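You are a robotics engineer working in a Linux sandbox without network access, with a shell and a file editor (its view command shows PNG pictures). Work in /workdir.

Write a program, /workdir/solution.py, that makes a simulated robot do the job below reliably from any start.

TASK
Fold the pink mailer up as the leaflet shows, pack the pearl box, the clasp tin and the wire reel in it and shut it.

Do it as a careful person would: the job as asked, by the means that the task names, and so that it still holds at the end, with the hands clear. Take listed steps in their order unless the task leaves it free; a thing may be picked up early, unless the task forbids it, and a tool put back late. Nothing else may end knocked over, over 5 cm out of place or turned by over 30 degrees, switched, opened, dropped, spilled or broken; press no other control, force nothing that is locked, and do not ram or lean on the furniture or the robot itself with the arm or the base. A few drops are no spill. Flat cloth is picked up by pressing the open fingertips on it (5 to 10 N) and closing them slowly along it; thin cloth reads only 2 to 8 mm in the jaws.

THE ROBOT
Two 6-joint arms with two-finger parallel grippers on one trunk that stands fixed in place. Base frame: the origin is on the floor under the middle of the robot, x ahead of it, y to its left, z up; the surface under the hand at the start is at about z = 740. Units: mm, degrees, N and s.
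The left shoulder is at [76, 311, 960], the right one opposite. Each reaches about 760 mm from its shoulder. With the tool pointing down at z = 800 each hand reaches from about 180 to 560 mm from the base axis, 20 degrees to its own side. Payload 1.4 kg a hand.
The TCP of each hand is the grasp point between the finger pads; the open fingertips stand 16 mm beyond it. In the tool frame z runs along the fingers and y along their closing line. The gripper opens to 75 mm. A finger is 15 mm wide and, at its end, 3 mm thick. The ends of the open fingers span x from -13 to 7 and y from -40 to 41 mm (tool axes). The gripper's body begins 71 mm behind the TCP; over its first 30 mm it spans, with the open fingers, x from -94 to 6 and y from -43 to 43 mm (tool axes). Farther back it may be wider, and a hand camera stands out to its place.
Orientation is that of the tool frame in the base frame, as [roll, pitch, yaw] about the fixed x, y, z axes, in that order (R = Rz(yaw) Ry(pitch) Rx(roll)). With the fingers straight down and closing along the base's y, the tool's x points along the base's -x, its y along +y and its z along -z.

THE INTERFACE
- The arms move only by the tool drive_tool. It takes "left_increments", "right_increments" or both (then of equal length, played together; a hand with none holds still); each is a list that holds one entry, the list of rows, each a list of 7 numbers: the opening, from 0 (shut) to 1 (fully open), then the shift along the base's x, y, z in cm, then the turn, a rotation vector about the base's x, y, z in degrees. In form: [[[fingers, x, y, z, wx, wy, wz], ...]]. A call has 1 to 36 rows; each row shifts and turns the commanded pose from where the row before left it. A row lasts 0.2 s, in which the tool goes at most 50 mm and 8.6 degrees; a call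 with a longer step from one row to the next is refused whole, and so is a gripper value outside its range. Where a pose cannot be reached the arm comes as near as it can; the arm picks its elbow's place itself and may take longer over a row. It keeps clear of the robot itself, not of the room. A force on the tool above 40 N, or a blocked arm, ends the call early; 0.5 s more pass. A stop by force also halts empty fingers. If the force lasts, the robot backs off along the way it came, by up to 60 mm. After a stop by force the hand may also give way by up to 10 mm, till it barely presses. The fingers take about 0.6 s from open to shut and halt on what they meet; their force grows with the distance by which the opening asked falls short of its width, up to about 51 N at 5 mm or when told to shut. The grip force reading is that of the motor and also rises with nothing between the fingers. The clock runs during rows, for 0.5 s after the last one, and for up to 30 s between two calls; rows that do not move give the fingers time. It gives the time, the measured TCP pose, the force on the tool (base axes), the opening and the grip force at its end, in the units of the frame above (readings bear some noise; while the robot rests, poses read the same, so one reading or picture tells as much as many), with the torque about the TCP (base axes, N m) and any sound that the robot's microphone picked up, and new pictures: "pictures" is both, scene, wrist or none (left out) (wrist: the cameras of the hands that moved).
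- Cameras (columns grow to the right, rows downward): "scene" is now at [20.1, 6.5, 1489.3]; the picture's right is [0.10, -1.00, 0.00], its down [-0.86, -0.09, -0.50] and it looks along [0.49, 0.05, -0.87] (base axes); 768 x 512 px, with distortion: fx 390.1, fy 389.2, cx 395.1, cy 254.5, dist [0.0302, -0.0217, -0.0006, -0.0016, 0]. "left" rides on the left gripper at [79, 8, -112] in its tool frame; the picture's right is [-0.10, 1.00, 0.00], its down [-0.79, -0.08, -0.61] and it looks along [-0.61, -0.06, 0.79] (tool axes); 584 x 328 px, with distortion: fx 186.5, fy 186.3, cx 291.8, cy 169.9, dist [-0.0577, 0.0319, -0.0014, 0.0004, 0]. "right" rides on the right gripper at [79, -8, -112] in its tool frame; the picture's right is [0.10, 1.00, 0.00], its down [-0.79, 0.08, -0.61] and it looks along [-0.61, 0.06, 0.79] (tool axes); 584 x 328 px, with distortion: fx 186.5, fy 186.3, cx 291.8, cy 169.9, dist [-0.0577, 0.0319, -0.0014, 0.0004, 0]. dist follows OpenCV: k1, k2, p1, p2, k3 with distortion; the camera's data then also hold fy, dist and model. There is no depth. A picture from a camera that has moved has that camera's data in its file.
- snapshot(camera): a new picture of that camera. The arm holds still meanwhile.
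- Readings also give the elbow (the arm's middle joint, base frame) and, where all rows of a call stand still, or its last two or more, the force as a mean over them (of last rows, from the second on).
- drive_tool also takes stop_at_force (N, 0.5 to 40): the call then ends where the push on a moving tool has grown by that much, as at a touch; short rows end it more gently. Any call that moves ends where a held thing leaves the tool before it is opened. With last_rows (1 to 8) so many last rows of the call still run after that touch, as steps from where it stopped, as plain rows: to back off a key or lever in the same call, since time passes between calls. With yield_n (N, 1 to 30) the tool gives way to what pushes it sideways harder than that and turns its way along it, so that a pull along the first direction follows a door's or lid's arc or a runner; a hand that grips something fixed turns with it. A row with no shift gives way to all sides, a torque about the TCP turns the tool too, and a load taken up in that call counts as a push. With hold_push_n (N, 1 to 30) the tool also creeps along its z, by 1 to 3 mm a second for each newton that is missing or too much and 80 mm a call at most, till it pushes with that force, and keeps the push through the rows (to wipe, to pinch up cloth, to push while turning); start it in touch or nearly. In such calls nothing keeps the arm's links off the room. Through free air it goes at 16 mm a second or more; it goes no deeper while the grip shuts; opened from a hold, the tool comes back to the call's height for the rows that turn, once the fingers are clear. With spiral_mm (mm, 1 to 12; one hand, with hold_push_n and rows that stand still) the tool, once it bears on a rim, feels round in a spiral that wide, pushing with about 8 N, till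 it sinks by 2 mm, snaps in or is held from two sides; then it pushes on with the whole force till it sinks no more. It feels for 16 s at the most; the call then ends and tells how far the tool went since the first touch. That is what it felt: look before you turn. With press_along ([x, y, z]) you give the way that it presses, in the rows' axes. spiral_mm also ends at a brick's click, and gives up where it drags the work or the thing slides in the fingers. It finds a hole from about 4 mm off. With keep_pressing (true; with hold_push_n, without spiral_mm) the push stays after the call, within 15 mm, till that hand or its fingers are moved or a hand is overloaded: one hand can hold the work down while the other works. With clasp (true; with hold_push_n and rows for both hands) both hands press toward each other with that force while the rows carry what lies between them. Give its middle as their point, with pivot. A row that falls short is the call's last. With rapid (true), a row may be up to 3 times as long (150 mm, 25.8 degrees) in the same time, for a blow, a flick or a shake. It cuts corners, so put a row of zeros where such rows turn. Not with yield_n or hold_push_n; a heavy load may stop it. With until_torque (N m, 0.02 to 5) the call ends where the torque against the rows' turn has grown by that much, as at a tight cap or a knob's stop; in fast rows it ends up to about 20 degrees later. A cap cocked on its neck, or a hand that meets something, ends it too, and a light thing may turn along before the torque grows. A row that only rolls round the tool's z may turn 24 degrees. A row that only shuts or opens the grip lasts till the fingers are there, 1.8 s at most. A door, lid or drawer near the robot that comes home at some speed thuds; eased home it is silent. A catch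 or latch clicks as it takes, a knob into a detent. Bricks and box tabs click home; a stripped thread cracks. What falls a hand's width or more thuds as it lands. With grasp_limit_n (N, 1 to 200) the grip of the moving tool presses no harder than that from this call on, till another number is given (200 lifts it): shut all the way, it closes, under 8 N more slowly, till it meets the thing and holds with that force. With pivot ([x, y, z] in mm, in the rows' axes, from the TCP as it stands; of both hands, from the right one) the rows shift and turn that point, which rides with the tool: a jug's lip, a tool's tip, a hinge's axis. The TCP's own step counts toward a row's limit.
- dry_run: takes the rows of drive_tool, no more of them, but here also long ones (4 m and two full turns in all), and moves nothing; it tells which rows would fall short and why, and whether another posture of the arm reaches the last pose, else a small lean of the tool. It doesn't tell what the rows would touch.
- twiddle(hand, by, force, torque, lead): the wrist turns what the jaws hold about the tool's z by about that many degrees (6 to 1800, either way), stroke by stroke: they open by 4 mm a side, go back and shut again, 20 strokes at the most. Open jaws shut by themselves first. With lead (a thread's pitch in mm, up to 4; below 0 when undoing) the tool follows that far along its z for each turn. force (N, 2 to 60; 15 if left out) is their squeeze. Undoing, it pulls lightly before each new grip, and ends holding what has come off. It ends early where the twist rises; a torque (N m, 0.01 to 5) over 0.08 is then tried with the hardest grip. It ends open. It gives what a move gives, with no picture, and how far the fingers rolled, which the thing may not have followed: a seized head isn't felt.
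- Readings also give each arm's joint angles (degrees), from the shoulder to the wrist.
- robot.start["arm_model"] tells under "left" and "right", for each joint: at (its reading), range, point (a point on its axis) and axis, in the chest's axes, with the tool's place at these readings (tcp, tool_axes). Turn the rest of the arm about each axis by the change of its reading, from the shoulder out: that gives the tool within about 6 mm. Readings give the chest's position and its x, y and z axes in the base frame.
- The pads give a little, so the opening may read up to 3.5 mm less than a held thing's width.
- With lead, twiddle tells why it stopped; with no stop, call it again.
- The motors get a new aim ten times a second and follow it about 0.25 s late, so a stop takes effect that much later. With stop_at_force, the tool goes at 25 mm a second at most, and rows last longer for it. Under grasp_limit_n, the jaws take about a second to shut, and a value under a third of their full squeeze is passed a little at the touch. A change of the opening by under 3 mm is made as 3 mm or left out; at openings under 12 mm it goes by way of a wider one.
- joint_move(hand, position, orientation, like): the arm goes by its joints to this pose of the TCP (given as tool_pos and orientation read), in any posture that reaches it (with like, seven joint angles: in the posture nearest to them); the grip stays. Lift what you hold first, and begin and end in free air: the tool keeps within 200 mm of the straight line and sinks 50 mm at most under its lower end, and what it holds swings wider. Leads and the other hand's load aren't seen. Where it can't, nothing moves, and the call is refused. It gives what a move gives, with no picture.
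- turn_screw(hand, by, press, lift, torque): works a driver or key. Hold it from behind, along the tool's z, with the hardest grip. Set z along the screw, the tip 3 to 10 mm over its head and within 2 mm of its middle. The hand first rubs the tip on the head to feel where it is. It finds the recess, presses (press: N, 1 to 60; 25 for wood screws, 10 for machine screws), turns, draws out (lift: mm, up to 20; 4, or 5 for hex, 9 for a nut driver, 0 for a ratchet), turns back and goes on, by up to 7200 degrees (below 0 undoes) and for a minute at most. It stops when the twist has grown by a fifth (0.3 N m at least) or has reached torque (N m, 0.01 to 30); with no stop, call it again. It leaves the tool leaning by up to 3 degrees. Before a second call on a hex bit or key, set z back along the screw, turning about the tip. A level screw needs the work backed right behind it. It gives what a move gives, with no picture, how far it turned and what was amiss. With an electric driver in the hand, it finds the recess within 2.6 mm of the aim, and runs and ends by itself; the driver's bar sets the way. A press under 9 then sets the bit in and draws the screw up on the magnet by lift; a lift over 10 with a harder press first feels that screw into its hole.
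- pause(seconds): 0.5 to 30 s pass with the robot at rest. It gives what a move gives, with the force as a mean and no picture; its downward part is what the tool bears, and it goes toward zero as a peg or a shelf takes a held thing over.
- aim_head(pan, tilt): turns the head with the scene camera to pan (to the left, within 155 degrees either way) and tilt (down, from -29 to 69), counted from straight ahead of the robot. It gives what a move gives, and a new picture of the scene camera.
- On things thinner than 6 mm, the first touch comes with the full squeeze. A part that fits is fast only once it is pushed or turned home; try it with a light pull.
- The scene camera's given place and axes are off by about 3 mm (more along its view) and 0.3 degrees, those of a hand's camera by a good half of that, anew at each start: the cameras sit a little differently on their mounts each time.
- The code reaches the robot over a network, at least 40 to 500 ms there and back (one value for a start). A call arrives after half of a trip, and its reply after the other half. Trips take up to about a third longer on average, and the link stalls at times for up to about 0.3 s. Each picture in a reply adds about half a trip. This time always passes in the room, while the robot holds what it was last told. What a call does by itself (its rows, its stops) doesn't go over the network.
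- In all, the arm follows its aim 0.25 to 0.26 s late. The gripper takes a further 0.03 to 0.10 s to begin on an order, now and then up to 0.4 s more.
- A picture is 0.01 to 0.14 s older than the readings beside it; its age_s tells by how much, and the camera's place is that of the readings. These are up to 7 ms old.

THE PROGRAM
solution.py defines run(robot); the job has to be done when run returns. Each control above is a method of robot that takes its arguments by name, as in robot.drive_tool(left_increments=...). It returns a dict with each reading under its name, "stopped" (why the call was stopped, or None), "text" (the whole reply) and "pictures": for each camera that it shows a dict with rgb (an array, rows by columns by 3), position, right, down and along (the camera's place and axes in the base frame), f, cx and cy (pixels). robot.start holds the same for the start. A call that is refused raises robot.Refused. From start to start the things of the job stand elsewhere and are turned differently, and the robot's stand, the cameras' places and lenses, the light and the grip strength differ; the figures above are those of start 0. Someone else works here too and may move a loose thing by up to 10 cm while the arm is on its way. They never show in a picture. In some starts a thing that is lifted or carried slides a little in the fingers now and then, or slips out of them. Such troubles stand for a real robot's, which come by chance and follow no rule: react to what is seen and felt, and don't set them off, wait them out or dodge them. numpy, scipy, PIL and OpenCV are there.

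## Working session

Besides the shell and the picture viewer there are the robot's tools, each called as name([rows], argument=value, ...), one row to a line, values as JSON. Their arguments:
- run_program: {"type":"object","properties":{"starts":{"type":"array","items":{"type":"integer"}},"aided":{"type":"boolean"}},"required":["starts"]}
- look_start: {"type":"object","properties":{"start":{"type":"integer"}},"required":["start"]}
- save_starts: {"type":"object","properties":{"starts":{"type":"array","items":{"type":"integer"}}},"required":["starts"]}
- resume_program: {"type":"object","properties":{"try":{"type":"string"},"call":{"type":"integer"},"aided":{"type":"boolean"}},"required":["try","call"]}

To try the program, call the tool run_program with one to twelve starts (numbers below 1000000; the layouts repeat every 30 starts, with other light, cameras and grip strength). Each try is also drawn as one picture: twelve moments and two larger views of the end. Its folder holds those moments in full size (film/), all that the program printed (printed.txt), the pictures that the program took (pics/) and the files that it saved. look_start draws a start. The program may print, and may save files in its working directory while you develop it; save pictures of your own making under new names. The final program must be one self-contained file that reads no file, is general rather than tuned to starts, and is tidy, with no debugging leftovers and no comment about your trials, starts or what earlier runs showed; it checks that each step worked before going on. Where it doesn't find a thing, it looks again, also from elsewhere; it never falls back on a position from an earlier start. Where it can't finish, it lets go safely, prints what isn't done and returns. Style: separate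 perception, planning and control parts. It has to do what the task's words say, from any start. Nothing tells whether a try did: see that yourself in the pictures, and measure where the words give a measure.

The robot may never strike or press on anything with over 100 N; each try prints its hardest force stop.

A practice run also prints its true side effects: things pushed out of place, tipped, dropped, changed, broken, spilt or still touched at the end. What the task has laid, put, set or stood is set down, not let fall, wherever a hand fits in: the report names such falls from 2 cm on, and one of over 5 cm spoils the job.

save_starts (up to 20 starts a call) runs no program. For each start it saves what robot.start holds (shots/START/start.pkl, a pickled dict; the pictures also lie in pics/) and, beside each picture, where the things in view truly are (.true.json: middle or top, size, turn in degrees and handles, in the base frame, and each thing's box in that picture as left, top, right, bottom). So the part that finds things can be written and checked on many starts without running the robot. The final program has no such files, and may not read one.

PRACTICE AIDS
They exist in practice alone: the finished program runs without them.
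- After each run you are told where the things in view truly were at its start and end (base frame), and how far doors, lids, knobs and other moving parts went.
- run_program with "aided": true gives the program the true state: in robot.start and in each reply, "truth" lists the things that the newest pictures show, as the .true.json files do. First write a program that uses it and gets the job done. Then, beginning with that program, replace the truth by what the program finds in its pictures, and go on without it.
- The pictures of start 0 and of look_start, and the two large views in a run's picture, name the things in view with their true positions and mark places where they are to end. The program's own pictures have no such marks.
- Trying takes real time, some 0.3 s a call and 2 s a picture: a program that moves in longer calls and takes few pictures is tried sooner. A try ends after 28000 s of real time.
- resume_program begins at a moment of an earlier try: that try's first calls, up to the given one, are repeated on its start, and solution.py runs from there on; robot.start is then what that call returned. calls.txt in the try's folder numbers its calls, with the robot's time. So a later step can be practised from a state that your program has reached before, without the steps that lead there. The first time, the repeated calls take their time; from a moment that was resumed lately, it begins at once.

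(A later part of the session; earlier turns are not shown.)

```bash
cd /workdir && cat dev/h.py dev/steps.py
```

```text
import pickle, base64
np.set_printoptions(precision=1, suppress=True, linewidth=200)
def short(n):
    n=n[12:]
    return 'tuck' if 'tuck' in n else n
def abbr(n): return ''.join(w[0] for w in n.split()).upper() if ' ' in n else n
def things(r):
    t=r.get('truth',[])
    return t['things'] if isinstance(t,dict) else t
class Spy:
    def __init__(s,robot,n=0): s.robot=robot; s.start=robot.start; s.Refused=robot.Refused; s.n=n; s.log=[]; s.tag=''; s.ang={}; s.M=None; s.m=None; s.take(robot.start)
    def take(s,r):
        for x in things(r):
            if x['name']=='pink mailer': s.M=Pose(vec(*x['centre'][:2],740),turn(EZ*x['yaw'])); s.raw=(x['centre'],x['yaw'],x['tilt'])
            elif 'now' in x: s.ang[short(x['name'])]=x['now']
    def __getattr__(s,k):
        def f(**kw):
            r=getattr(s.robot,k)(**kw); s.n+=1; s.take(r)
            s.log.append(dict(n=s.n,tag=s.tag,call=k,r=dict(r),errors={h:s.m[h].model.errors.copy() for h in SIDES} if s.m else None))
            odd=[x for x in r['text'].split('\n') if not x.startswith(('left_','right_','chest','head','time_s','left joints','right joints','stops so far'))]
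            if odd and k!='snapshot': print('   !',s.n,' | '.join(odd)[:260])
            return r
        return f
    def save(s): pickle.dump(s.log,open('log.pkl','wb'))
class X:
    """experiment helper, all in the mailer frame"""
    def __init__(s,robot,start=None,state=None):
        s.spy=Spy(robot); s.m=Motion(s.spy); s.spy.m=s.m; s.M=s.spy.M
        if state:
            d=pickle.loads(base64.b64decode(state)); s.spy.n=d['n']; s.spy.ang=dict(d['ang'],**s.spy.ang); s.M=Pose(*d['M']); s.spy.M=s.spy.M or s.M
            for h in SIDES:
                a=s.m[h]; a.model.errors,a.aim,a.trim,g=d[h]; a.goal=Goal(Pose(g[0],g[1]),*g[2:])
        else:
            for h in SIDES: s.m[h].model.errors=np.array(CALIB[start][h]); s.m[h].forget_aim()
    def ckpt(s,name):
        d=dict(n=s.spy.n,ang=s.spy.ang,M=(s.M.p,s.M.R))
        for h in SIDES: a=s.m[h]; g=a.goal; d[h]=(a.model.errors,a.aim,a.trim,(g.pose.p,g.pose.R,g.gap,g.force,g.contact))
        open(f'ck_{name}.txt','w').write(base64.b64encode(pickle.dumps(d)).decode()); print('CKPT',name,s.spy.n)
    def W(s,h,g):
        w=g.seen_from(s.M); mg=s.m[h].model.margin(w.pose)
        if mg<2: print('   MARGIN',h,g.pose.p,s.m[h].model.joints(w.pose))
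        return w
    def move(s,left=None,right=None,**kw): return s.m.move({h:[s.W(h,g) for g in (p if isinstance(p,list) else [p])] for h,p in ((LEFT,left),(RIGHT,right)) if p is not None},**kw)
    def travel(s,left=None,right=None,**kw): return s.m.travel({h:s.W(h,g) for h,g in ((LEFT,left),(RIGHT,right)) if g is not None},**kw)
    def goal(s,h): return s.m[h].goal.seen_from(s.M.inverse())
    def tip(s,h): return s.M.inverse()@s.m[h].tip
    def sync(s): s.see(); s.M=s.spy.M
    def see(s,*cams):
        for c in cams or ('scene',): s.spy.snapshot(camera=c)
    def show(s,tag,*hs):
        o=f'{s.spy.n} {tag}:'
        for h in hs:
            t=s.tip(h); g=s.goal(h); o+=f' {h[0]} {t.p} e{t.p-g.pose.p} r{turn_vector(t.R@g.pose.R.T)} F{s.M.R.T@s.m[h].force} g{s.m[h].gap}'
        print(o); print('      ',*s.spy.raw,' '.join(f'{abbr(k)}{v:.0f}' for k,v in s.spy.ang.items() if abs(v)>1.5))
def park(x,*hs):
    x.m.travel({h:Goal(Pose(vec(270,-SIGN[h]*400,930),tool_axes(-EZ,-EX)),0) for h in hs})
STARTS= {8: [394.0, -21.0], 27: [449.0, -20.0], 15: [456.0, -76.0]}
def slant(h,azimuth,elevation,roll=0):
    s=SIGN[h]; z=vec(-s*sin(azimuth)*cos(elevation),cos(azimuth)*cos(elevation),-sin(elevation))
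    side=vec(-s*cos(azimuth),-sin(azimuth),0); below=vec(s*sin(azimuth)*sin(elevation),-cos(azimuth)*sin(elevation),-cos(elevation))
    return tool_axes(z,below*cos(roll)+side*sin(roll))
def pressing(R,press,most=0.2):
    z=R[:,2]; hor=vec(z[0],z[1],0)/max(-z[2],0.1); n=np.linalg.norm(hor)
    return press*(hor*min(1,most/max(n,1e-6))-EZ)
def G(p,R,gap=0,force=(0,0,0),contact=(0,0,0)): return Goal(Pose(vec(*p),R),gap,vec(*force),vec(*contact))
def pinch_lift(x,h,edge,out,length,R0,upto=42,press=17,grip=8,off=0,tilt=3,wait=3,trace=False):
    gap=min(75,length+off+8); mid=edge-out*(length+off-gap/2); axis=np.cross(out,EZ)
    P=Pose(mid,R0).turned(axis*-tilt,mid)
    s=np.sign(P.R[:,1]@-out); B=vec(0,s*gap/2,0)
    x.travel(**{h:Goal(P.shifted(EZ*60),gap)})
    x.move(**{h:Goal(P.shifted(EZ*7),gap)}); x.m.settle(h)
    x.move(**{h:[Goal(P,gap,contact=B),Goal(P,gap,pressing(P.R,press,0.15),B*0.6)]},speed=60,keep_trim=True)
    x.m.set_gap({h:0},limit=grip)
    g=x.m[h].gap; P=Pose(x.tip(h).p,P.R); B=vec(0,s*(g/2+2),0); piv=P.apply(B)
    def at(a,f): Q=P.turned(axis*a,piv); return Goal(Q,0,pressing(Q.R,f,0.15),B)
    if trace:
        x.see(h); x.show('shut',h)
        for a in np.linspace(0,upto,6)[1:]: x.move(**{h:at(a,press)},keep_trim=True,speed=70,pictures='wrist'); x.show(f'{a:.0f}',h)
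        x.spy.pause(seconds=wait)
    else: x.move(**{h:[at(a,press) for a in np.linspace(0,upto,6)[1:]]},keep_trim=True,speed=70,rest=wait*5)
    print('pinch',g,x.m[h].gap,x.m[h].force)
    gap=min(75,x.m[h].gap+12); a=upto*0.7; Q=P.turned(axis*a,piv)
    x.move(**{h:[at(a,4),Goal(Q.shifted(EZ*2),gap),Goal(Q.shifted(EZ*5),gap),Goal(Q.shifted(-Q.R[:,2]*30+EZ*10),gap),Goal(Pose(mid+EZ*75,R0),gap)]},keep_trim=True,speed=80)
def hold(x,h,at,R,press=16,gap=0,up=90):
    P=Pose(vec(*at,3),R)
    x.travel(**{h:Goal(P.shifted(-R[:,2]*up+EZ*30),gap)}); x.move(**{h:[Goal(P.shifted(-R[:,2]*up*0.3+EZ*6),gap),Goal(P.shifted(EZ*6),gap)]}); x.m.settle(h,tolerance=2)
    x.move(**{h:[Goal(P.shifted(-EZ),gap),Goal(P,gap,pressing(R,press,0.1))]},speed=80,keep_trim=True); x.show('hold',h)
def unhold(x,h,up=90):
    P=x.tip(h); g=x.goal(h).gap; x.move(**{h:[Goal(P,g),Goal(P.shifted(EZ*8),g),Goal(P.shifted(-P.R[:,2]*up+EZ*30),g)]},speed=100)
def behind(name,ang,point,R,rest=0,lift=4.5,gap=0,lean=0):
    pan=PANELS[name]; P=Mailer(None).folded(ang).placements()[name]; a=ang[name]
    width=np.ptp(pan.outline@pan.axis); r=(vec(*point,0)-pan.crease)@pan.outward
    f=0.026*width*max(0,a-max(rest,0.52*a))/r
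    return Goal(Pose(P.apply(vec(*point,-lift)),R),gap,P.R[:,2]*f+P.R@pan.outward*f*np.tan(np.radians(lean)))
def edge_goal(name,ang,point,R,radial,extra=0,gap=0,shift=(0,0,0),rest=0,low=1.0):
    pan=PANELS[name]; P=Mailer(None).folded(ang).placements()[name]; a=ang[name]
    width=np.ptp(pan.outline@pan.axis); r=(vec(*point,0)-pan.crease)@pan.outward
    f=0.026*width*max(0,a-max(rest,0.45*a))/r+extra
    return Goal(Pose(P.apply(vec(*point,-low))+vec(*shift),R),gap,P.R[:,2]*f-P.R@pan.outward*radial)
def ratchet(x,h,edge,out,length,R0,stages=((7,3),(13,2),(22,1),(42,3)),press=17,grip=8,off=0,tilt=3,trace=False):
    gap=min(75,length+off+8); mid=edge-out*(length+off-gap/2); axis=np.cross(out,EZ)
    P=Pose(mid,R0).turned(axis*-tilt,mid)
    s=np.sign(P.R[:,1]@-out); B=vec(0,s*gap/2,0)
    x.travel(**{h:Goal(P.shifted(EZ*60),gap)})
    x.move(**{h:Goal(P.shifted(EZ*7),gap)}); x.m.settle(h)
    x.move(**{h:[Goal(P,gap,contact=B),Goal(P,gap,pressing(P.R,press,0.15),B*0.6)]},speed=60,keep_trim=True)
    piv=Pose(x.tip(h).p,P.R).apply(B); piv[2]=2
    def at(a,f,g,share=1):
        Q=Pose(piv,turn(axis*a)@P.R); b=vec(0,s*g/2,0); return Goal(Pose(Q.apply(-b),Q.R),0,pressing(Q.R,f,0.15),b*share)
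    for k,(upto,wait) in enumerate(stages):
        x.move(**{h:at(0,press,length+off,0.6)},keep_trim=True,rest=5,grasp_limit_n=grip); g=x.m[h].gap+2
        if trace: x.see(h); x.show('shut',h)
        x.move(**{h:[at(a,press,g) for a in np.linspace(0,upto,4)[1:]]},keep_trim=True,speed=70,rest=wait*5)
        if trace: x.see(h); x.show(f'up {upto}',h)
        if k==len(stages)-1: break
        x.move(**{h:[replace(at(upto,press,gap),gap=gap)]},keep_trim=True,rest=2)
        x.move(**{h:[replace(at(0,press,gap,0.6),gap=gap)]},keep_trim=True,speed=70)
    gap=min(75,x.m[h].gap+12); a=upto*0.7; Q=at(a,4,g).pose
    x.move(**{h:[at(a,4,g),Goal(Q.shifted(EZ*2),gap),Goal(Q.shifted(EZ*5),gap),Goal(Q.shifted(-Q.R[:,2]*30+EZ*10),gap),Goal(Pose(mid+EZ*75,R0),gap)]},keep_trim=True,speed=80)
def pinch2(x,h,edge,out,length,R0,angles,press=17,grip=8,off=0,tilt=3,inward=3,wait=3,trace=False):
    gap=min(75,length+off+8); mid=edge-out*(length+off-gap/2); axis=np.cross(out,EZ)
    P=Pose(mid,R0).turned(axis*-tilt,mid)
    s=np.sign(P.R[:,1]@-out); B=vec(0,s*gap/2,0); side=pressing(R0,press,0.15)
    x.travel(**{h:Goal(P.shifted(EZ*60),gap)})
    x.move(**{h:Goal(P.shifted(EZ*7),gap)}); x.m.settle(h)
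    x.move(**{h:[Goal(P,gap,contact=B),Goal(P,gap,side,B*0.6)]},speed=60,keep_trim=True)
    piv=Pose(x.tip(h).p,P.R).apply(B); piv[2]=2
    def at(a,f,g,share=1):
        Q=Pose(piv,turn(axis*a)@P.R); b=vec(0,s*g/2,0); return Goal(Pose(Q.apply(-b),Q.R),0,(side-out*inward)*f/press,b*share)
    x.move(**{h:at(0,press,length+off,0.6)},keep_trim=True,rest=5,grasp_limit_n=grip); g=x.m[h].gap+2
    if trace:
        x.see(h); x.show('shut',h)
        for a in angles:
            x.move(**{h:at(a,press,g)},keep_trim=True,speed=70,pictures='wrist'); x.show(f'{a:.0f} grip {x.spy.log[-1]["r"][h+"_gripper_force"]}',h)
            if x.m[h].gap<g-15: break
        x.spy.pause(seconds=wait)
    else: x.move(**{h:[at(a,press,g) for a in angles]},keep_trim=True,speed=70,rest=wait*5)
    print('pinch',g-2,x.m[h].gap,x.m[h].force)
    gap=min(75,x.m[h].gap+12); a=angles[-1]*0.7; Q=at(a,4,g).pose
    x.move(**{h:[at(a,4,g),Goal(Q.shifted(EZ*2),gap),Goal(Q.shifted(EZ*5),gap),Goal(Q.shifted(-Q.R[:,2]*30+EZ*10),gap),Goal(Pose(mid+EZ*75,R0),gap)]},keep_trim=True,speed=80)
def front_goal(a,X0=35,rest=20,aim=(0,25)):
    W='front wall'; e=np.interp(a,(20,90,150),(76,72,62)); R=tool_axes(vec(-0.15,cos(e),-sin(e)),EX)
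    P=Mailer(None).folded({W:a}).placements()[W]; M=4.94*max(0,a-max(rest,0.6*(a-12)))
    if a<80:
        edge=P.apply(vec(X0,-119.5,-1.5)); p=edge+R[:,2]*16-EY*5.5; F=EY*M/(63*sin(a)); c=(0,0,-16)
    else:
        p=P.apply(vec(X0,-104,-4.5)); F=P.R[:,2]*M/47.5; c=(0,0,0)
    F=F+EX*F[1]*(aim[0]-X0)/max(aim[1]-p[1],80)
    return G(p,R,0,F,c)
def front_wall(x,top=152,trace=True):
    h=RIGHT
    hold(x,LEFT,(0,25),slant(LEFT,100,60,90))
    g=front_goal(20); s=Goal(g.pose.shifted(-EY*14+EZ*0))
    x.travel(right=Goal(s.pose.shifted(EZ*70))); x.move(right=s); x.m.settle(h,tolerance=2)
    for seq in ((20,30,45),(60,75,90),(105,120,135),(145,top)):
        x.move(right=[front_goal(a) for a in seq],speed=70)
        if trace: x.see(); x.show(f'{seq[-1]}',h)
    x.m.settle(h); x.spy.pause(seconds=8); x.see(); x.show('held',h,LEFT)
    g=front_goal(90,rest=90)
    x.move(right=[front_goal(a,rest=88) for a in (135,120,105,90)]+[Goal(g.pose.shifted(-EY*15)),Goal(g.pose.shifted(-EY*15+EZ*60))],speed=80); x.see(); x.show('off',h)
    unhold(x,LEFT)
def back_goal(a,rest=0,Xs=None,lean=0):
    T=(0,15,30,40,50,62,90,102,120,135,150)
    X=np.interp(a,T,(104,102,99,92,84,80,76,74,72,70,70)) if Xs is None else Xs
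    Y=np.interp(a,T,(92,93,94,94,95,96,99,100,102,104,104))
    az=np.interp(a,T,(86,85,82,84,84,88,95,98,106,110,110)); el=np.interp(a,T,(36,35,30,25,22,19,18,22,30,38,42))
    g=behind('back wall',{'back wall':a},(X,Y),slant(RIGHT,az,el,90),rest=rest,lean=-lean)
    g.force=g.force+Mailer(None).folded({'back wall':a}).placements()['back wall'].R[:,2]*25*cos(a)/40
    return g
def back_wall1(x,trace=True):
    h=RIGHT
    hold(x,LEFT,(15,-12),slant(LEFT,50,70,-40))
    R=slant(h,86,36,90)
    x.travel(right=G((180,92,70),R)); x.move(right=G((156,92,8),R)); x.m.settle(h)
    x.move(right=[G((140,92,8),R),G((120,92,8),R,0,(-0.5,0,0.7)),G((106,92,9),R,0,(-0.5,0,1.2))],speed=40,keep_trim=True)
    if trace: x.see(); x.show('under',h)
    for seq in ((15,30),(40,50),(62,75),(90,102)):
        x.move(right=[back_goal(a) for a in seq],speed=70)
        if trace: x.see(); x.show(f'{seq[-1]}',h)
    x.spy.pause(seconds=4)
    g=back_goal(50,60,80)
    x.move(right=[back_goal(a,60) for a in (90,75,62)]+[g,Goal(g.pose.shifted(EX*90+EZ*15))],speed=80); x.see(); x.show('off',h)
    unhold(x,LEFT)
def back_wall2(x,top=152,trace=True):
    h=RIGHT
    hold(x,LEFT,(-160,-15),slant(LEFT,90,45,0),gap=70)
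    g=back_goal(48,60,80)
    x.travel(right=Goal(g.pose.shifted(EX*90+EZ*15))); x.move(right=g); x.m.settle(h,tolerance=2)
    for seq in ((62,75,90),(102,112,122),(135,145,top)):
        x.move(right=[back_goal(a,58,lean=22) for a in seq],speed=70)
        if trace: x.see(); x.show(f'{seq[-1]}',h)
    x.m.settle(h); x.spy.pause(seconds=8); x.see(); x.show('held',h,LEFT)
    g=back_goal(75,88)
    x.move(right=[back_goal(a,88,lean=22) for a in (135,120,105,90)]+[g,Goal(g.pose.shifted(EX*100+EZ*15))],speed=80); x.see(); x.show('off',h)
    unhold(x,LEFT)
def pinch3(x,h,edge,out,length,R0,stages=((22,3),(50,4)),press=17,grip=12,off=7,tilt=3,inward=5,trace=False):
    gap=min(75,length+off+7); mid=edge-out*(length+off-gap/2); axis=np.cross(out,EZ)
    P=Pose(mid,R0).turned(axis*-tilt,mid)
    s=np.sign(P.R[:,1]@-out); B=vec(0,s*gap/2,0); side=pressing(R0,press,0.15)
    x.travel(**{h:Goal(P.shifted(EZ*60),gap)})
    def at(a,f,g,share=1,inw=1):
        Q=Pose(piv,turn(axis*a)@P.R); b=vec(0,s*g/2,0); return Goal(Pose(Q.apply(-b),Q.R),0,(side-out*inward*inw)*f/press,b*share)
    for k,(upto,wait) in enumerate(stages):
        x.move(**{h:Goal(P.shifted(EZ*7),gap)}); x.m.settle(h)
        x.move(**{h:[Goal(P,gap,contact=B),Goal(P,gap,side,B*0.6)]},speed=60,keep_trim=True)
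        piv=Pose(x.tip(h).p,P.R).apply(B); piv[2]=2
        x.move(**{h:at(0,press,length+off,0.6)},keep_trim=True,rest=7,grasp_limit_n=grip); g=x.m[h].gap+2
        piv=Pose(x.tip(h).p,P.R).apply(vec(0,s*g/2,0)); piv[2]=2
        if trace: x.see(h); x.show('shut',h)
        angles=np.linspace(0,upto,int(upto/8)+2)[1:]
        if trace:
            for a in angles:
                x.move(**{h:at(a,press,g)},keep_trim=True,speed=70,pictures='wrist'); x.show(f'{a:.0f} grip {x.spy.log[-1]["r"][h+"_gripper_force"]}',h)
                if x.m[h].gap<g-20: break
            x.spy.pause(seconds=wait)
        else: x.move(**{h:[at(a,press,g) for a in angles]},keep_trim=True,speed=70,rest=wait*5)
        print('pinch',g-2,x.m[h].gap,x.m[h].force)
        a=upto*0.6; Q=at(a,4,g).pose
        x.move(**{h:[at(a,8,g),replace(at(a,4,g,inw=0),gap=gap),Goal(Q.shifted(EZ*5),gap)]},keep_trim=True,speed=80,rest=1)
    x.move(**{h:[Goal(Q.shifted(-Q.R[:,2]*30+EZ*10),gap),Goal(Pose(mid+EZ*75,R0),gap)]},keep_trim=True,speed=80)
def bp(r,f,X,az,el,F=0):
    return G((X,56.5+r*cos(f),1.5+r*sin(f)),slant(RIGHT,az,el,90),0,(0,-F*sin(f),F*cos(f)))
def drag(x,h,at,target,press=9,gap=75,roll=None,speed=70,el=80):
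    """target: (cx,cy,yaw) world"""
    T=Pose(vec(target[0],target[1],740),turn(EZ*target[2])); M=x.M
    d=wrap(target[2]-np.degrees(np.arctan2(M.R[1,0],M.R[0,0])))
    a=M.apply(vec(*at,3)); b=T.apply(vec(*at,3))
    def g(s,f=press,dz=0):
        R=turn(EZ*d*(s-0.5))@tool_axes(-EZ,-EX); R=turn(EZ*(roll or 0))@R
        return Goal(Pose(a+(b-a)*s+EZ*dz,R),gap,-EZ*f)
    x.m.travel({h:g(0,0,70)}); x.m.move({h:[g(0,0,6)]}); x.m.settle(h,tolerance=2)
    x.m.move({h:[g(0,0,-1),g(0)]},speed=60,keep_trim=True)
    p0=x.m[h].tip
    x.m.move({h:[g(s) for s in np.linspace(0,1,6)[1:]]},speed=speed,keep_trim=True)
    p1=x.m[h].tip
    print('drag',d,'hand moved',p1.p-p0.p,turn_vector(p1.R@p0.R.T),'want',b-a,'F',x.m[h].force)
    x.m.move({h:[Goal(p1,gap),Goal(p1.shifted(EZ*10),gap),Goal(p1.shifted(EZ*70),gap)]},speed=80)
GRIPS=[vec(s*a,b,3) for s in (-1,1) for a,b in ((120,-88),(120,88),(130,0),(110,185))]
def yaw_of(M): return np.degrees(np.arctan2(M.R[1,0],M.R[0,0]))
def station(x,y,yaw): return Pose(vec(x,y,740),turn(EZ*yaw))
def between(M,T,s,c=vec(0,50,0)):
    R=turn(EZ*s*wrap(yaw_of(T)-yaw_of(M)))@M.R
    return Pose(M.apply(c)*(1-s)+s*T.apply(c)-R@c,R)
def upright(h,p,el):
    d=unit((p-vec(60,-300*SIGN[h],0))*vec(1,1,0)); return tool_axes(d*cos(el)-EZ*sin(el),-d)
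def ease(model,P):
    q=model.joints(P); pts=model.chain(q)[0]
    return min(model.margin(P),q[2]-40,(P.apply(vec(76,0,-127))[0]-180)/3,(pts[4][0]-180)/3)
def plan_shove(models,M,T,edge,skip=()):
    for share in (1,0.8,0.65,0.5,0.4,0.3,0.2):
        path=[between(M,T,s*share) for s in np.linspace(0,1,6)]; opts={h:{} for h in SIDES}
        for h in SIDES:
            for i,g in enumerate(GRIPS):
                if i in skip: continue
                pts=np.array([P.apply(g) for P in path])
                if pts[:,0].min()<max(edge+45,285): continue
                for el in (88,80,72,64):
                    R=upright(h,pts.mean(0),el)
                    if min(ease(models[h],Pose(p,R)) for p in pts)>12: opts[h][i]=(pts,R,el); break
        best=None
        for i,(a,Ra,ea) in opts[LEFT].items():
            for j,(b,Rb,eb) in opts[RIGHT].items():
                if (a[:,1]-b[:,1]).min()<170: continue
                sc=min(ea,eb)+0.1*min(np.linalg.norm(a[0]-b[0]),300)
                if best is None or sc>best[0]: best=(sc,share,{LEFT:(a,Ra),RIGHT:(b,Rb)},(i,j,ea,eb))
        if best: return best
def shove(x,T,edge=190,press=5,mu=0.7,skip=()):
    b=plan_shove({h:x.m[h].model for h in SIDES},x.M,T,edge,skip); P=b[2]
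    def G2(h,k,dz=0,f=0,drag=0):
        pts,R=P[h]; d=pts[min(k+1,5)]-pts[max(k-1,0)]
        return Goal(Pose(pts[k]+EZ*dz,R),0,f*(drag*d/max(np.linalg.norm(d),3)-EZ))
    x.m.travel({h:G2(h,0,70) for h in SIDES}); x.m.move({h:[G2(h,0,6)] for h in SIDES}); x.m.settle(*SIDES,tolerance=2)
    x.m.move({h:[G2(h,0,-1),G2(h,0,0,press),G2(h,0,0,press,mu)]+[G2(h,k,0,press,mu) for k in range(1,6)] for h in SIDES},speed=70,keep_trim=True)
    print('shove',b[1],b[3],'want',between(x.M,T,b[1]).p[:2],round(yaw_of(between(x.M,T,b[1]))),*[f'{h[0]} e{x.m[h].tip.p-x.m[h].goal.pose.p} F{x.m[h].force}' for h in SIDES])
    E={h:Pose(x.m[h].tip.p,P[h][1]) for h in SIDES}
    x.m.move({h:[Goal(E[h],0,-EZ*press),Goal(E[h].shifted(EZ*5)),Goal(E[h].shifted(EZ*70))] for h in SIDES},speed=80)

def back_wall1(x,trace=True):
    h=RIGHT
    hold(x,LEFT,(15,-12),slant(LEFT,50,70,-40))
    g=bp(133,3.3,160,70,30)
    x.travel(right=Goal(g.pose.shifted(EZ*60))); x.move(right=g); x.m.settle(h)
    x.move(right=bp(133,3.3,122,70,30,0.3),speed=40,keep_trim=True)
    if trace: x.see(); x.show('under',h)
    for w in [(128,13,105,75,24,0.7),(105,24,84,82,20,1.5),(75,34,78,86,20,2.5),(56,45,76,88,20,3.5),(52,62,76,92,22,4.5),(50,80,74,98,30,5.2),(50,96,72,104,38,6)]:
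        x.move(right=bp(*w),speed=60)
        if trace: x.see(); x.show(str(w),h)
    x.spy.pause(seconds=4)
    g=bp(52,45,76,88,25)
    x.move(right=[bp(50,80,74,98,30,2),bp(52,62,76,92,25,0.5),g,Goal(g.pose.shifted(EX*90+EZ*15))],speed=80); x.see(); x.show('off',h)
    unhold(x,LEFT)
def back_goal(a,rest=56,r=69,X=70,lean=8):
    T=(40,62,90,102,120,135,150)
    az=np.interp(a,T,(86,90,96,98,104,106,106)); el=np.interp(a,T,(21,21,23,26,32,38,42))
    n=vec(0,-sin(a),cos(a)); u=vec(0,cos(a),sin(a))
    M=4.94*max(0,a-max(rest,0.55*(a-12)))+25*cos(a)*(a>rest)+18*max(0,a-140)
    return G(vec(X,56.5,1.5)+u*r-n*4.5,slant(RIGHT,az,el,90),0,(n-u*np.tan(np.radians(lean)))*M/r)
def back_wall2(x,top=150,trace=True):
    h=RIGHT
    hold(x,LEFT,(-152,-12),slant(LEFT,90,43,0),gap=70)
    g=back_goal(40)
    x.travel(right=Goal(g.pose.shifted(EX*100+EZ*15))); x.move(right=g); x.m.settle(h,tolerance=2)
    for seq in ((62,75,90),(102,112,122),(135,143,top)):
        x.move(right=[back_goal(a) for a in seq],speed=50)
        if trace: x.see(); x.show(f'{seq[-1]}',h)
    x.m.settle(h); x.spy.pause(seconds=8); x.see(); x.show('held',h,LEFT)
    g=back_goal(75,88)
    x.move(right=[back_goal(a,88) for a in (135,120,105,90)]+[g,Goal(g.pose.shifted(EX*100+EZ*15))],speed=80); x.see(); x.show('off',h)
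    unhold(x,LEFT)
def hold_path(x,h,way,R,press=16,gap=0):
    P=Pose(vec(*way[-1],3),R)
    x.travel(**{h:Goal(Pose(vec(*way[0]),R),gap)}); x.move(**{h:[Goal(Pose(vec(*p),R),gap) for p in way[1:-1]]+[Goal(P.shifted(EZ*6),gap)]}); x.m.settle(h,tolerance=2)
    x.move(**{h:[Goal(P.shifted(-EZ),gap),Goal(P,gap,pressing(R,press,0.1))]},speed=80,keep_trim=True); x.show('hold',h)
def unhold_path(x,h,way):
    P=x.tip(h); g=x.goal(h).gap; x.move(**{h:[Goal(P,g),Goal(P.shifted(EZ*8),g)]+[Goal(Pose(vec(*p),P.R),g) for p in way[-2::-1]]},speed=100)
def back_wall(x,top=150,trace=True):
    h=RIGHT; way=[(0,-14,80),(0,-14)]
    hold_path(x,LEFT,way,slant(LEFT,0,35,-90),press=15)
    g=bp(133,3.3,160,70,30)
    x.travel(right=Goal(g.pose.shifted(EZ*60))); x.move(right=g); x.m.settle(h)
    x.move(right=bp(133,3.3,122,70,30,0.3),speed=40,keep_trim=True)
    if trace: x.see(); x.show('under',h)
    x.move(right=[bp(*w) for w in [(128,13,105,75,24,0.7),(105,24,84,82,20,1.5),(75,34,78,86,20,2.5),(56,45,76,88,20,3.5),(52,62,76,92,22,4.2),(50,80,74,96,26,4.5),(50,92,72,98,30,4.5)]],speed=60,rest=10)
    if trace: x.see(); x.show('first',h)
    g=back_goal(32,r=54)
    x.move(right=[back_goal(a,50,r=60) for a in (80,60,45)]+[g],speed=80); x.m.settle(h,tolerance=2); x.see(); x.show('off',h)
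    for seq in ((50,62,75,90),(102,112,122),(135,143,top)):
        x.move(right=[back_goal(a,48,r=54) for a in seq],speed=60)
        if trace: x.see(); x.show(f'{seq[-1]}',h)
    x.m.settle(h); x.spy.pause(seconds=8); x.see(); x.show('held',h,LEFT)
    g=back_goal(75,88,r=54)
    x.move(right=[back_goal(a,88,r=54) for a in (135,120,105,90)]+[g,Goal(g.pose.shifted(EX*100+EZ*15))],speed=80); x.see(); x.show('off',h)
    unhold_path(x,LEFT,way)
def front_goal(a,X0=45,rest=20,aim=(-15,18)):
    W='front wall'; e=np.interp(a,(20,90,150),(76,64,46)); R=tool_axes(vec(-0.15,cos(e),-sin(e)),EX)
    P=Mailer(None).folded({W:a}).placements()[W]; M=4.94*max(0,a-max(rest,0.6*(a-12)))+18*max(0,a-140)
    if a<80:
        edge=P.apply(vec(X0,-119.5,-1.5)); p=edge+R[:,2]*16-EY*5.5; F=EY*M/(63*sin(a)); c=(0,0,-16)
    else:
        p=P.apply(vec(X0,-106,-4.5)); F=P.R[:,2]*M/49.5; c=(0,0,0)
    F=F+EX*F[1]*(aim[0]-X0)/max(aim[1]-p[1],80)*0.5
    return G(p,R,0,F,c)
def front_wall(x,top=150,trace=True):
    h=RIGHT; way=[(-60,-20,110),(-15,-5,20),(-15,18)]
    hold_path(x,LEFT,way,slant(LEFT,82,55,0))
    g=front_goal(18); s=Goal(g.pose.shifted(-EY*14+EZ*0))
    x.travel(right=Goal(s.pose.shifted(EZ*70))); x.move(right=s); x.m.settle(h,tolerance=2)
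    for seq in ((20,30,45),(60,75,90),(105,120,135),(143,top)):
        x.move(right=[front_goal(a) for a in seq],speed=70)
        if trace: x.see(); x.show(f'{seq[-1]}',h)
    x.m.settle(h); x.spy.pause(seconds=8); x.see(); x.show('held',h,LEFT)
    g=front_goal(90,rest=90)
    x.move(right=[front_goal(a,rest=88) for a in (135,120,105,90)]+[Goal(g.pose.shifted(-EY*15)),Goal(g.pose.shifted(-EY*15+EZ*60))],speed=80); x.see(); x.show('off',h)
    park(x,RIGHT); unhold_path(x,LEFT,[(-60,0,110),(-15,5,20),(-15,18)])
LIFT=[(133,10,108,70,27,0.5),(133,20,108,72,20,0.8),(133,20,106,74,11,0.8),(125,20,72,76,11,0.9),(100,28,70,80,13,1.4),(76,38,70,84,16,2.3),(56,52,70,87,19,3.4),(54,70,70,92,22,4),(54,88,70,96,25,4.3)]
def back_wall1(x,trace=True):
    h=RIGHT; way=[(10,-25,80),(10,-10)]
    hold_path(x,LEFT,way,slant(LEFT,25,58,-70),press=15)
    g=bp(133,3.3,160,70,30)
    x.travel(right=Goal(g.pose.shifted(EZ*60))); x.move(right=g); x.m.settle(h)
    x.move(right=bp(133,3.3,108,70,30,0.3),speed=40,keep_trim=True)
    if trace:
        x.see(); x.show('under',h)
        for w in LIFT: x.move(right=bp(*w),speed=60); x.see(); x.show(str(w),h)
        x.spy.pause(seconds=3)
    else: x.move(right=[bp(*w) for w in LIFT],speed=60,rest=15)
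    g=bp(54,32,72,86,21)
    x.move(right=[bp(54,70,70,92,22,1.5),bp(54,50,70,88,20,0),g,Goal(g.pose.shifted(EX*100+EZ*15))],speed=80); x.see(); x.show('off',h)
    unhold_path(x,LEFT,way)
def back_wall2(x,rest,top=150,trace=True):
    h=RIGHT; way=[(0,-14,80),(0,-14)]
    hold_path(x,LEFT,way,slant(LEFT,0,35,-90),press=15)
    g=back_goal(rest-15,r=54)
    x.travel(right=Goal(g.pose.shifted(EX*100+EZ*15))); x.move(right=g); x.m.settle(h,tolerance=2)
    for seq in ((rest,62,75,90),(102,112,122),(135,143,top)):
        x.move(right=[back_goal(a,rest,r=54) for a in seq],speed=60)
        if trace: x.see(); x.show(f'{seq[-1]}',h)
    x.m.settle(h); x.spy.pause(seconds=8); x.see(); x.show('held',h,LEFT)
    g=back_goal(75,88,r=54)
    x.move(right=[back_goal(a,88,r=54) for a in (135,120,105,90)]+[g,Goal(g.pose.shifted(EX*100+EZ*15))],speed=80); x.see(); x.show('off',h)
    unhold_path(x,LEFT,way)
```

```bash
cd /workdir && cat dev/clear.py dev/e21.py dev/e22.py dev/e23.py dev/last.sh dev/cam.py dev/flat.py dev/mont.py; ls pics | head -80; ls runs | tail -10
```

```text
# offline clearance checker
exec(''.join(open('/workdir/src/'+f).read() for f in ('a_geom.py','b_arm.py','c_mailer.py','f_control.py')))
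np.set_printoptions(precision=0, suppress=True, linewidth=200)
exec(open('/workdir/dev/steps.py').read())
def MM(cx=400,cy=0,yaw=-90): return Pose(vec(cx,cy,740),turn(EZ*yaw))
def _box(x,y,z,st=9):
    g=[np.linspace(a,b,max(2,int((b-a)/st)+2)) for a,b in (x,y,z)]
    P=np.stack(np.meshgrid(*g),-1).reshape(-1,3); m=np.zeros(len(P),bool)
    for k,(a,b) in enumerate((x,y,z)): m|=(P[:,k]==a)|(P[:,k]==b)
    return P[m]
def _cyl(a,b,r,st=12):
    a=vec(*a);b=vec(*b);d=unit(b-a);u=unit(np.cross(d,vec(.3,.5,.81)));v=np.cross(d,u)
    return np.array([a+(b-a)*t+r*(u*cos(p)+v*sin(p)) for t in np.linspace(0,1,int(np.linalg.norm(b-a)/st)+2) for p in np.linspace(0,360,max(4,int(6.3*r/st)),endpoint=False)])
def hand_parts(h,gap):
    def fing(ds):
        F=[]
        for d in ds:
            th=3+d*0.17
            for x in np.linspace(-5-0.95*d,4,int(d/7)+3):
                for y in (0,th):
                    F+=[(x,gap/2+y,-d),(x,-gap/2-y,-d)]
        return np.array(F)
    cy=-8*SIGN[h]
    return dict(tip=fing([0,4,8]),finger=fing(np.linspace(16,87,13)),body=_box((-97,3),(-43,43),(-117,-87)),motor=_cyl((-47,0,-117),(-47,0,-215),31),
                cam=np.vstack([_box((62,92),(cy-13,cy+13),(-150,-124)),_cyl((-20,0,-150),(70,cy,-138),5)]))
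def hand_pts(h,g,M):
    m=ArmModel(h); w=M@g.pose; q=m.joints(w); pts=m.chain(q)[0]; Mi=M.inverse()
    P={k:g.pose.apply(v) for k,v in hand_parts(h,g.gap).items()}
    P['wrist']=Mi.apply(_cyl(pts[4]+0.35*(pts[4]-pts[3]),pts[3]+0.4*(pts[3]-pts[4]),36)); P['fore']=Mi.apply(_cyl(pts[3],pts[3]+0.8*(pts[2]-pts[3]),36,18))
    ax=m.chain(q)[1][4]*-SIGN[h]
    P['j5']=Mi.apply(_cyl(pts[4]+ax*30,pts[4]+ax*100,31))
    return P,q
def pdist(P,name,pose):
    L=pose.inverse().apply(P); O=PANELS[name].outline[:,:2]; A=O; B=np.roll(O,-1,0); E=B-A; D=L[:,None,:2]-A
    t=np.clip((D*E).sum(-1)/(E*E).sum(-1),0,1); d=np.linalg.norm(D-t[...,None]*E,axis=-1).min(1)
    ins=(((A[:,1]>L[:,1:2])!=(B[:,1]>L[:,1:2]))&(L[:,:1]<A[:,0]+(L[:,1:2]-A[:,1])*E[:,0]/(E[:,1]+1e-9))).sum(1)%2==1
    d[ins]=0; r=np.hypot(d,L[:,2]).min()-1.5
    z=L[ins,2]
    if len(z) and z.min()<0<z.max() and r<5: r=-min(-z.min(),z.max())
    return r
def check(goals,ang={},M=MM(),tag='',thr=12,quiet=False):
    from scipy.spatial import cKDTree
    pl=Mailer(M).folded(ang).placements(); H={}; out=[]; o=''
    for h,g in goals.items():
        H[h],q=hand_pts(h,g,M); m=ArmModel(h); w=g.seen_from(M); d=1.06*m.wind_up(q,w.force,w.pose.apply(w.contact))
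        mg=min(m.margin(w.pose),(q+d-JOINT_LOW).min(),(JOINT_HIGH-q-d).min(),q[2]-35)
        o+=f' {h[0]} q{q} mg{mg:.0f} wind{np.linalg.norm(m.read_tcp(q).p-m.read_tcp(q+d).p):.0f}'; out.append((mg+5,h[0]+'.joint'))
        for k,P in H[h].items():
            if k=='tip': continue
            if k!='finger': out.append((P[:,2].min(),f'{h[0]}.{k}-table'))
            W=M.apply(P); out.append((np.hypot(np.maximum(W[:,0]-156,0),np.maximum(abs(W[:,2]-886)-7,0)).min(),f'{h[0]}.{k}-plate'))
            for n in PANELS:
                if k=='finger' and pl[n].apply(PANELS[n].outline)[:,2].max()<4: continue
                out.append((pdist(P,n,pl[n])+(5 if k=='finger' else 0),f'{h[0]}.{k}-{n}'))
    if len(H)==2:
        T={k:cKDTree(v) for k,v in H[RIGHT].items()}
        for a,P in H[LEFT].items():
            for b in T: out.append((T[b].query(P)[0].min()-10,f'{a}-{b}'))
    out.sort()
    if not quiet: print(tag,o,'|',', '.join(f'{n} {d:.0f}' for d,n in out if d<thr and 'joint' not in n))
    return out
import itertools
def best(cands,f,n=5):
    res=[]
    for c in cands:
        o=sorted(sum(f(*c),[])); res.append((o[0][0],c,o[:3]))
    for r in sorted(res,key=lambda r:-r[0])[:n]: print(r[1],[(round(a),b) for a,b in r[2]])
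def run(robot):
    x=X(robot,8,STATE); A=(8,16,25,34,44); h=RIGHT
    try:
        park(x,LEFT,RIGHT); x.sync()
        shove(x,station(400,-100,-102),mu=0.7); park(x,LEFT,RIGHT); x.sync(); x.show('st'); x.ckpt('w0')
        pinch2(x,RIGHT,vec(137.5,190,0),EX,50.5,slant(RIGHT,0,56),A,off=7,trace=True,press=16); x.sync(); x.see('right'); x.show('wing'); x.ckpt('wing')
    finally: x.spy.save()
def run(robot):
    x=X(robot,8,STATE); A=(8,16,25,34,44); h=RIGHT
    try:
        park(x,LEFT,RIGHT); x.sync()
        shove(x,station(395,0,-90),skip=(7,)); park(x,LEFT,RIGHT); x.sync(); x.show('st')
        pinch2(x,RIGHT,vec(230,0,0),EX,62,slant(RIGHT,0,68),A,off=7); x.sync()
        pinch2(x,RIGHT,vec(40,-119.5,0),-EY,63,slant(RIGHT,90,65),A,off=7); park(x,RIGHT); x.sync()
        pinch2(x,LEFT,vec(-230,0,0),-EX,62,slant(LEFT,0,68),A,off=7); park(x,LEFT); x.sync(); x.show('end'); x.ckpt('pinched')
        front_wall(x,trace=False); park(x,LEFT,RIGHT); x.sync(); x.show('end'); x.ckpt('front')
        back_wall1(x); x.sync(); x.show('end'); x.ckpt('back1')
    finally: x.spy.save()
def run(robot):
    x=X(robot,8,STATE); A=(8,16,25,34,44); h=RIGHT
    try:
        x.sync(); x.show('go')
        back_wall1(x); park(x,LEFT,RIGHT); x.sync(); x.show('end'); x.ckpt('back1')
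        shove(x,station(440,0,-90),skip=(0,1,3,4,5,7)); park(x,LEFT,RIGHT); x.sync(); x.show('end'); x.ckpt('out')
        back_wall2(x,x.spy.ang['back wall']); park(x,LEFT,RIGHT); x.sync(); x.show('end'); x.ckpt('back')
        front_wall(x); park(x,LEFT,RIGHT); x.sync(); x.show('end'); x.ckpt('walls')
    finally: x.spy.save()
cd /workdir; cat $(ls -d runs/* | tail -1)/printed.txt | cut -c1-${1:-220}
import json,pickle,numpy as np,cv2
def proj(p,P):
    d=np.asarray(P,float)-np.array(p['position']); x=d@p['right'];y=d@p['down'];z=d@p['along']
    z=np.where(z<1,np.nan,z)
    x=x/z;y=y/z;k1,k2,p1,p2,k3=p['dist'];r=x*x+y*y;f=1+k1*r+k2*r*r+k3*r**3
    f=np.where(r>4.5,np.nan,f)
    return np.stack([p['f']*(x*f+2*p1*x*y+p2*(r+2*x*x))+p['cx'],p['fy']*(y*f+p1*(r+2*y*y)+2*p2*x*y)+p['cy']],-1)
def ray(p,uv):
    K=np.array([[p['f'],0,p['cx']],[0,p['fy'],p['cy']],[0,0,1]])
    n=cv2.undistortPoints(np.array(uv,float).reshape(-1,1,2),K,np.array(p['dist'])).reshape(-1,2)
    return n[:,:1]*p['right']+n[:,1:]*p['down']+p['along']
def onz(p,uv,z):
    d=ray(p,uv); return p['position']+d*((z-p['position'][2])/d[:,2:])
def ortho(p,z=740,xr=(50,950),yr=(-750,750),S=0.5):
    X,Y=np.meshgrid(np.arange(xr[1],xr[0],-1/S),np.arange(yr[1],yr[0],-1/S),indexing='ij')
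    uv=np.nan_to_num(proj(p,np.stack([X,Y,0*X+z],-1)),nan=-10).astype(np.float32)
    return cv2.remap(p['rgb'],uv[...,0],uv[...,1],cv2.INTER_LINEAR)
from scipy.optimize import least_squares
from scipy.ndimage import map_coordinates
def mag(im):
    f=np.log(im.astype(np.float32)+4); return f[...,0]+f[...,2]-2*f[...,1]
def outline(step=4):
    pts=[];nr=[]
    for n,(_,_,_,P) in PANELS.items():
        for a,b in zip(P,np.roll(P,-1,0)):
            L=np.linalg.norm(b-a); k=max(1,int(L/step)); t=(b-a)/L; o=np.array([t[1],-t[0]])
            for s in (np.arange(k)+.5)/k:
                p=a+(b-a)*s
                if not any(cv2.pointPolygonTest(Q[3].astype(np.float32),tuple(map(float,p+o*d)),False)>0 for Q in PANELS.values() for d in (2,4)): pts.append(p);nr.append(o)
    return np.array(pts),np.array(nr)
OP,ON=outline()
def moved(p,x,c):
    Q=rv(x[3:]); q=dict(p)
    for k in ('right','down','along'): q[k]=Q@p[k]
    q['position']=c+Q@(p['position']-c)+x[:3]; return q
def fitcam(p,M,c,draw=None):
    P=M.c+np.c_[OP,np.full(len(OP),3.)]@M.R.T; N=np.c_[ON,0*ON[:,0]]@M.R.T
    im=cv2.GaussianBlur(p['rgb'].astype(np.float32),(0,0),0.6); g=mag(cv2.GaussianBlur(p['rgb'].astype(np.float32),(0,0),1.2)); x=np.zeros(6)
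    for rng in (25,15,8,4,3,3):
        q=moved(p,x,c); u=proj(q,P); n=proj(q,P+N*.5)-u; T=proj(q,P+np.cross(N,[0,0,1])*.5)-u
        T/=np.linalg.norm(T,axis=1)[:,None]; n=np.c_[T[:,1],-T[:,0]]*np.sign(n[:,0]*T[:,1]-n[:,1]*T[:,0])[:,None]
        ok=np.nonzero((u[:,0]>5)&(u[:,0]<g.shape[1]-5)&(u[:,1]>5)&(u[:,1]<g.shape[0]-5))[0]
        s=np.arange(-rng-5,rng+5.01,.5); U=u[ok,None]+n[ok,None]*s[None,:,None]
        G=map_coordinates(g,[U[...,1],U[...,0]],order=1,mode='nearest')
        C=np.stack([map_coordinates(im[...,k],[U[...,1],U[...,0]],order=1,mode='nearest') for k in range(3)],-1)
        I=[];D=[]
        for j in range(len(ok)):
            cr=np.nonzero((G[j,9:-10]>0.2)&(G[j,10:-9]<=0.2))[0]+9
            if not len(cr): continue
            k=cr[np.argmin(abs(s[cr]))]
            a=C[j,k-9:k-5].mean(0);b=C[j,k+6:k+10].mean(0)
            if b[0]<1.2*b[2] or G[j,k-9:k-5].mean()<0.28: continue
            w=((C[j,k-6:k+7]-b)@(a-b))/((a-b)@(a-b)); d=np.abs(C[j,k-6:k+7]-a).sum(1)/np.abs(a-b).sum()
            e=np.nonzero(d>0.5)[0]
            if not len(e) or e[0]==0: continue
            e=e[0]; I.append(ok[j]); D.append(s[k-6+e-1]+.5*(0.5-d[e-1])/(d[e]-d[e-1]))
        I=np.array(I);Y=u[I]+n[I]*np.array(D)[:,None]
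        f=lambda x: np.r_[np.nan_to_num(((proj(moved(p,x,c),P[I])-Y)*n[I]).sum(1)),x/[10,10,10,5,5,5]]
        x=least_squares(f,x,loss='cauchy',f_scale=max(.5,rng/8)).x
    r=f(x)[:-6]
    return x,len(I),np.median(abs(r)),moved(p,x,c)
import sys,glob,cv2,numpy as np
# usage: mont.py run pattern-list cols scale [gamma]
run=glob.glob(f'/workdir/runs/{sys.argv[1]}_*')[0]
fs=[]
for pat in sys.argv[2].split(','): fs+=sorted(glob.glob(f'{run}/pics/{pat}.png'))
cols=int(sys.argv[3]); sc=float(sys.argv[4]); ims=[]
for f in fs:
    im=cv2.imread(f)
    if 'scene' in f: im=cv2.resize(im[150:355,210:575],(584,328),interpolation=cv2.INTER_CUBIC)
    im=cv2.resize(im,None,fx=sc,fy=sc,interpolation=cv2.INTER_CUBIC if sc>1 else cv2.INTER_AREA)
    im=(255*(im/255.)**0.75).astype(np.uint8)
    cv2.putText(im,f.split('/')[-1][:-4],(3,14),0,0.5,(0,255,0),1); ims.append(im)
while len(ims)%cols: ims.append(ims[0]*0)
cv2.imwrite('/workdir/pics/t.png',np.vstack([np.hstack(ims[i:i+cols]) for i in range(0,len(ims),cols)]))
leaf.png
o8.png
ov0.png
ov1.png
ov2.png
ov3.png
ov4.png
t.png
037_start8
038_start8
039_start8
040_start8
041_start8
042_start8
043_start8
044_start8
045_start8
046_start8
```

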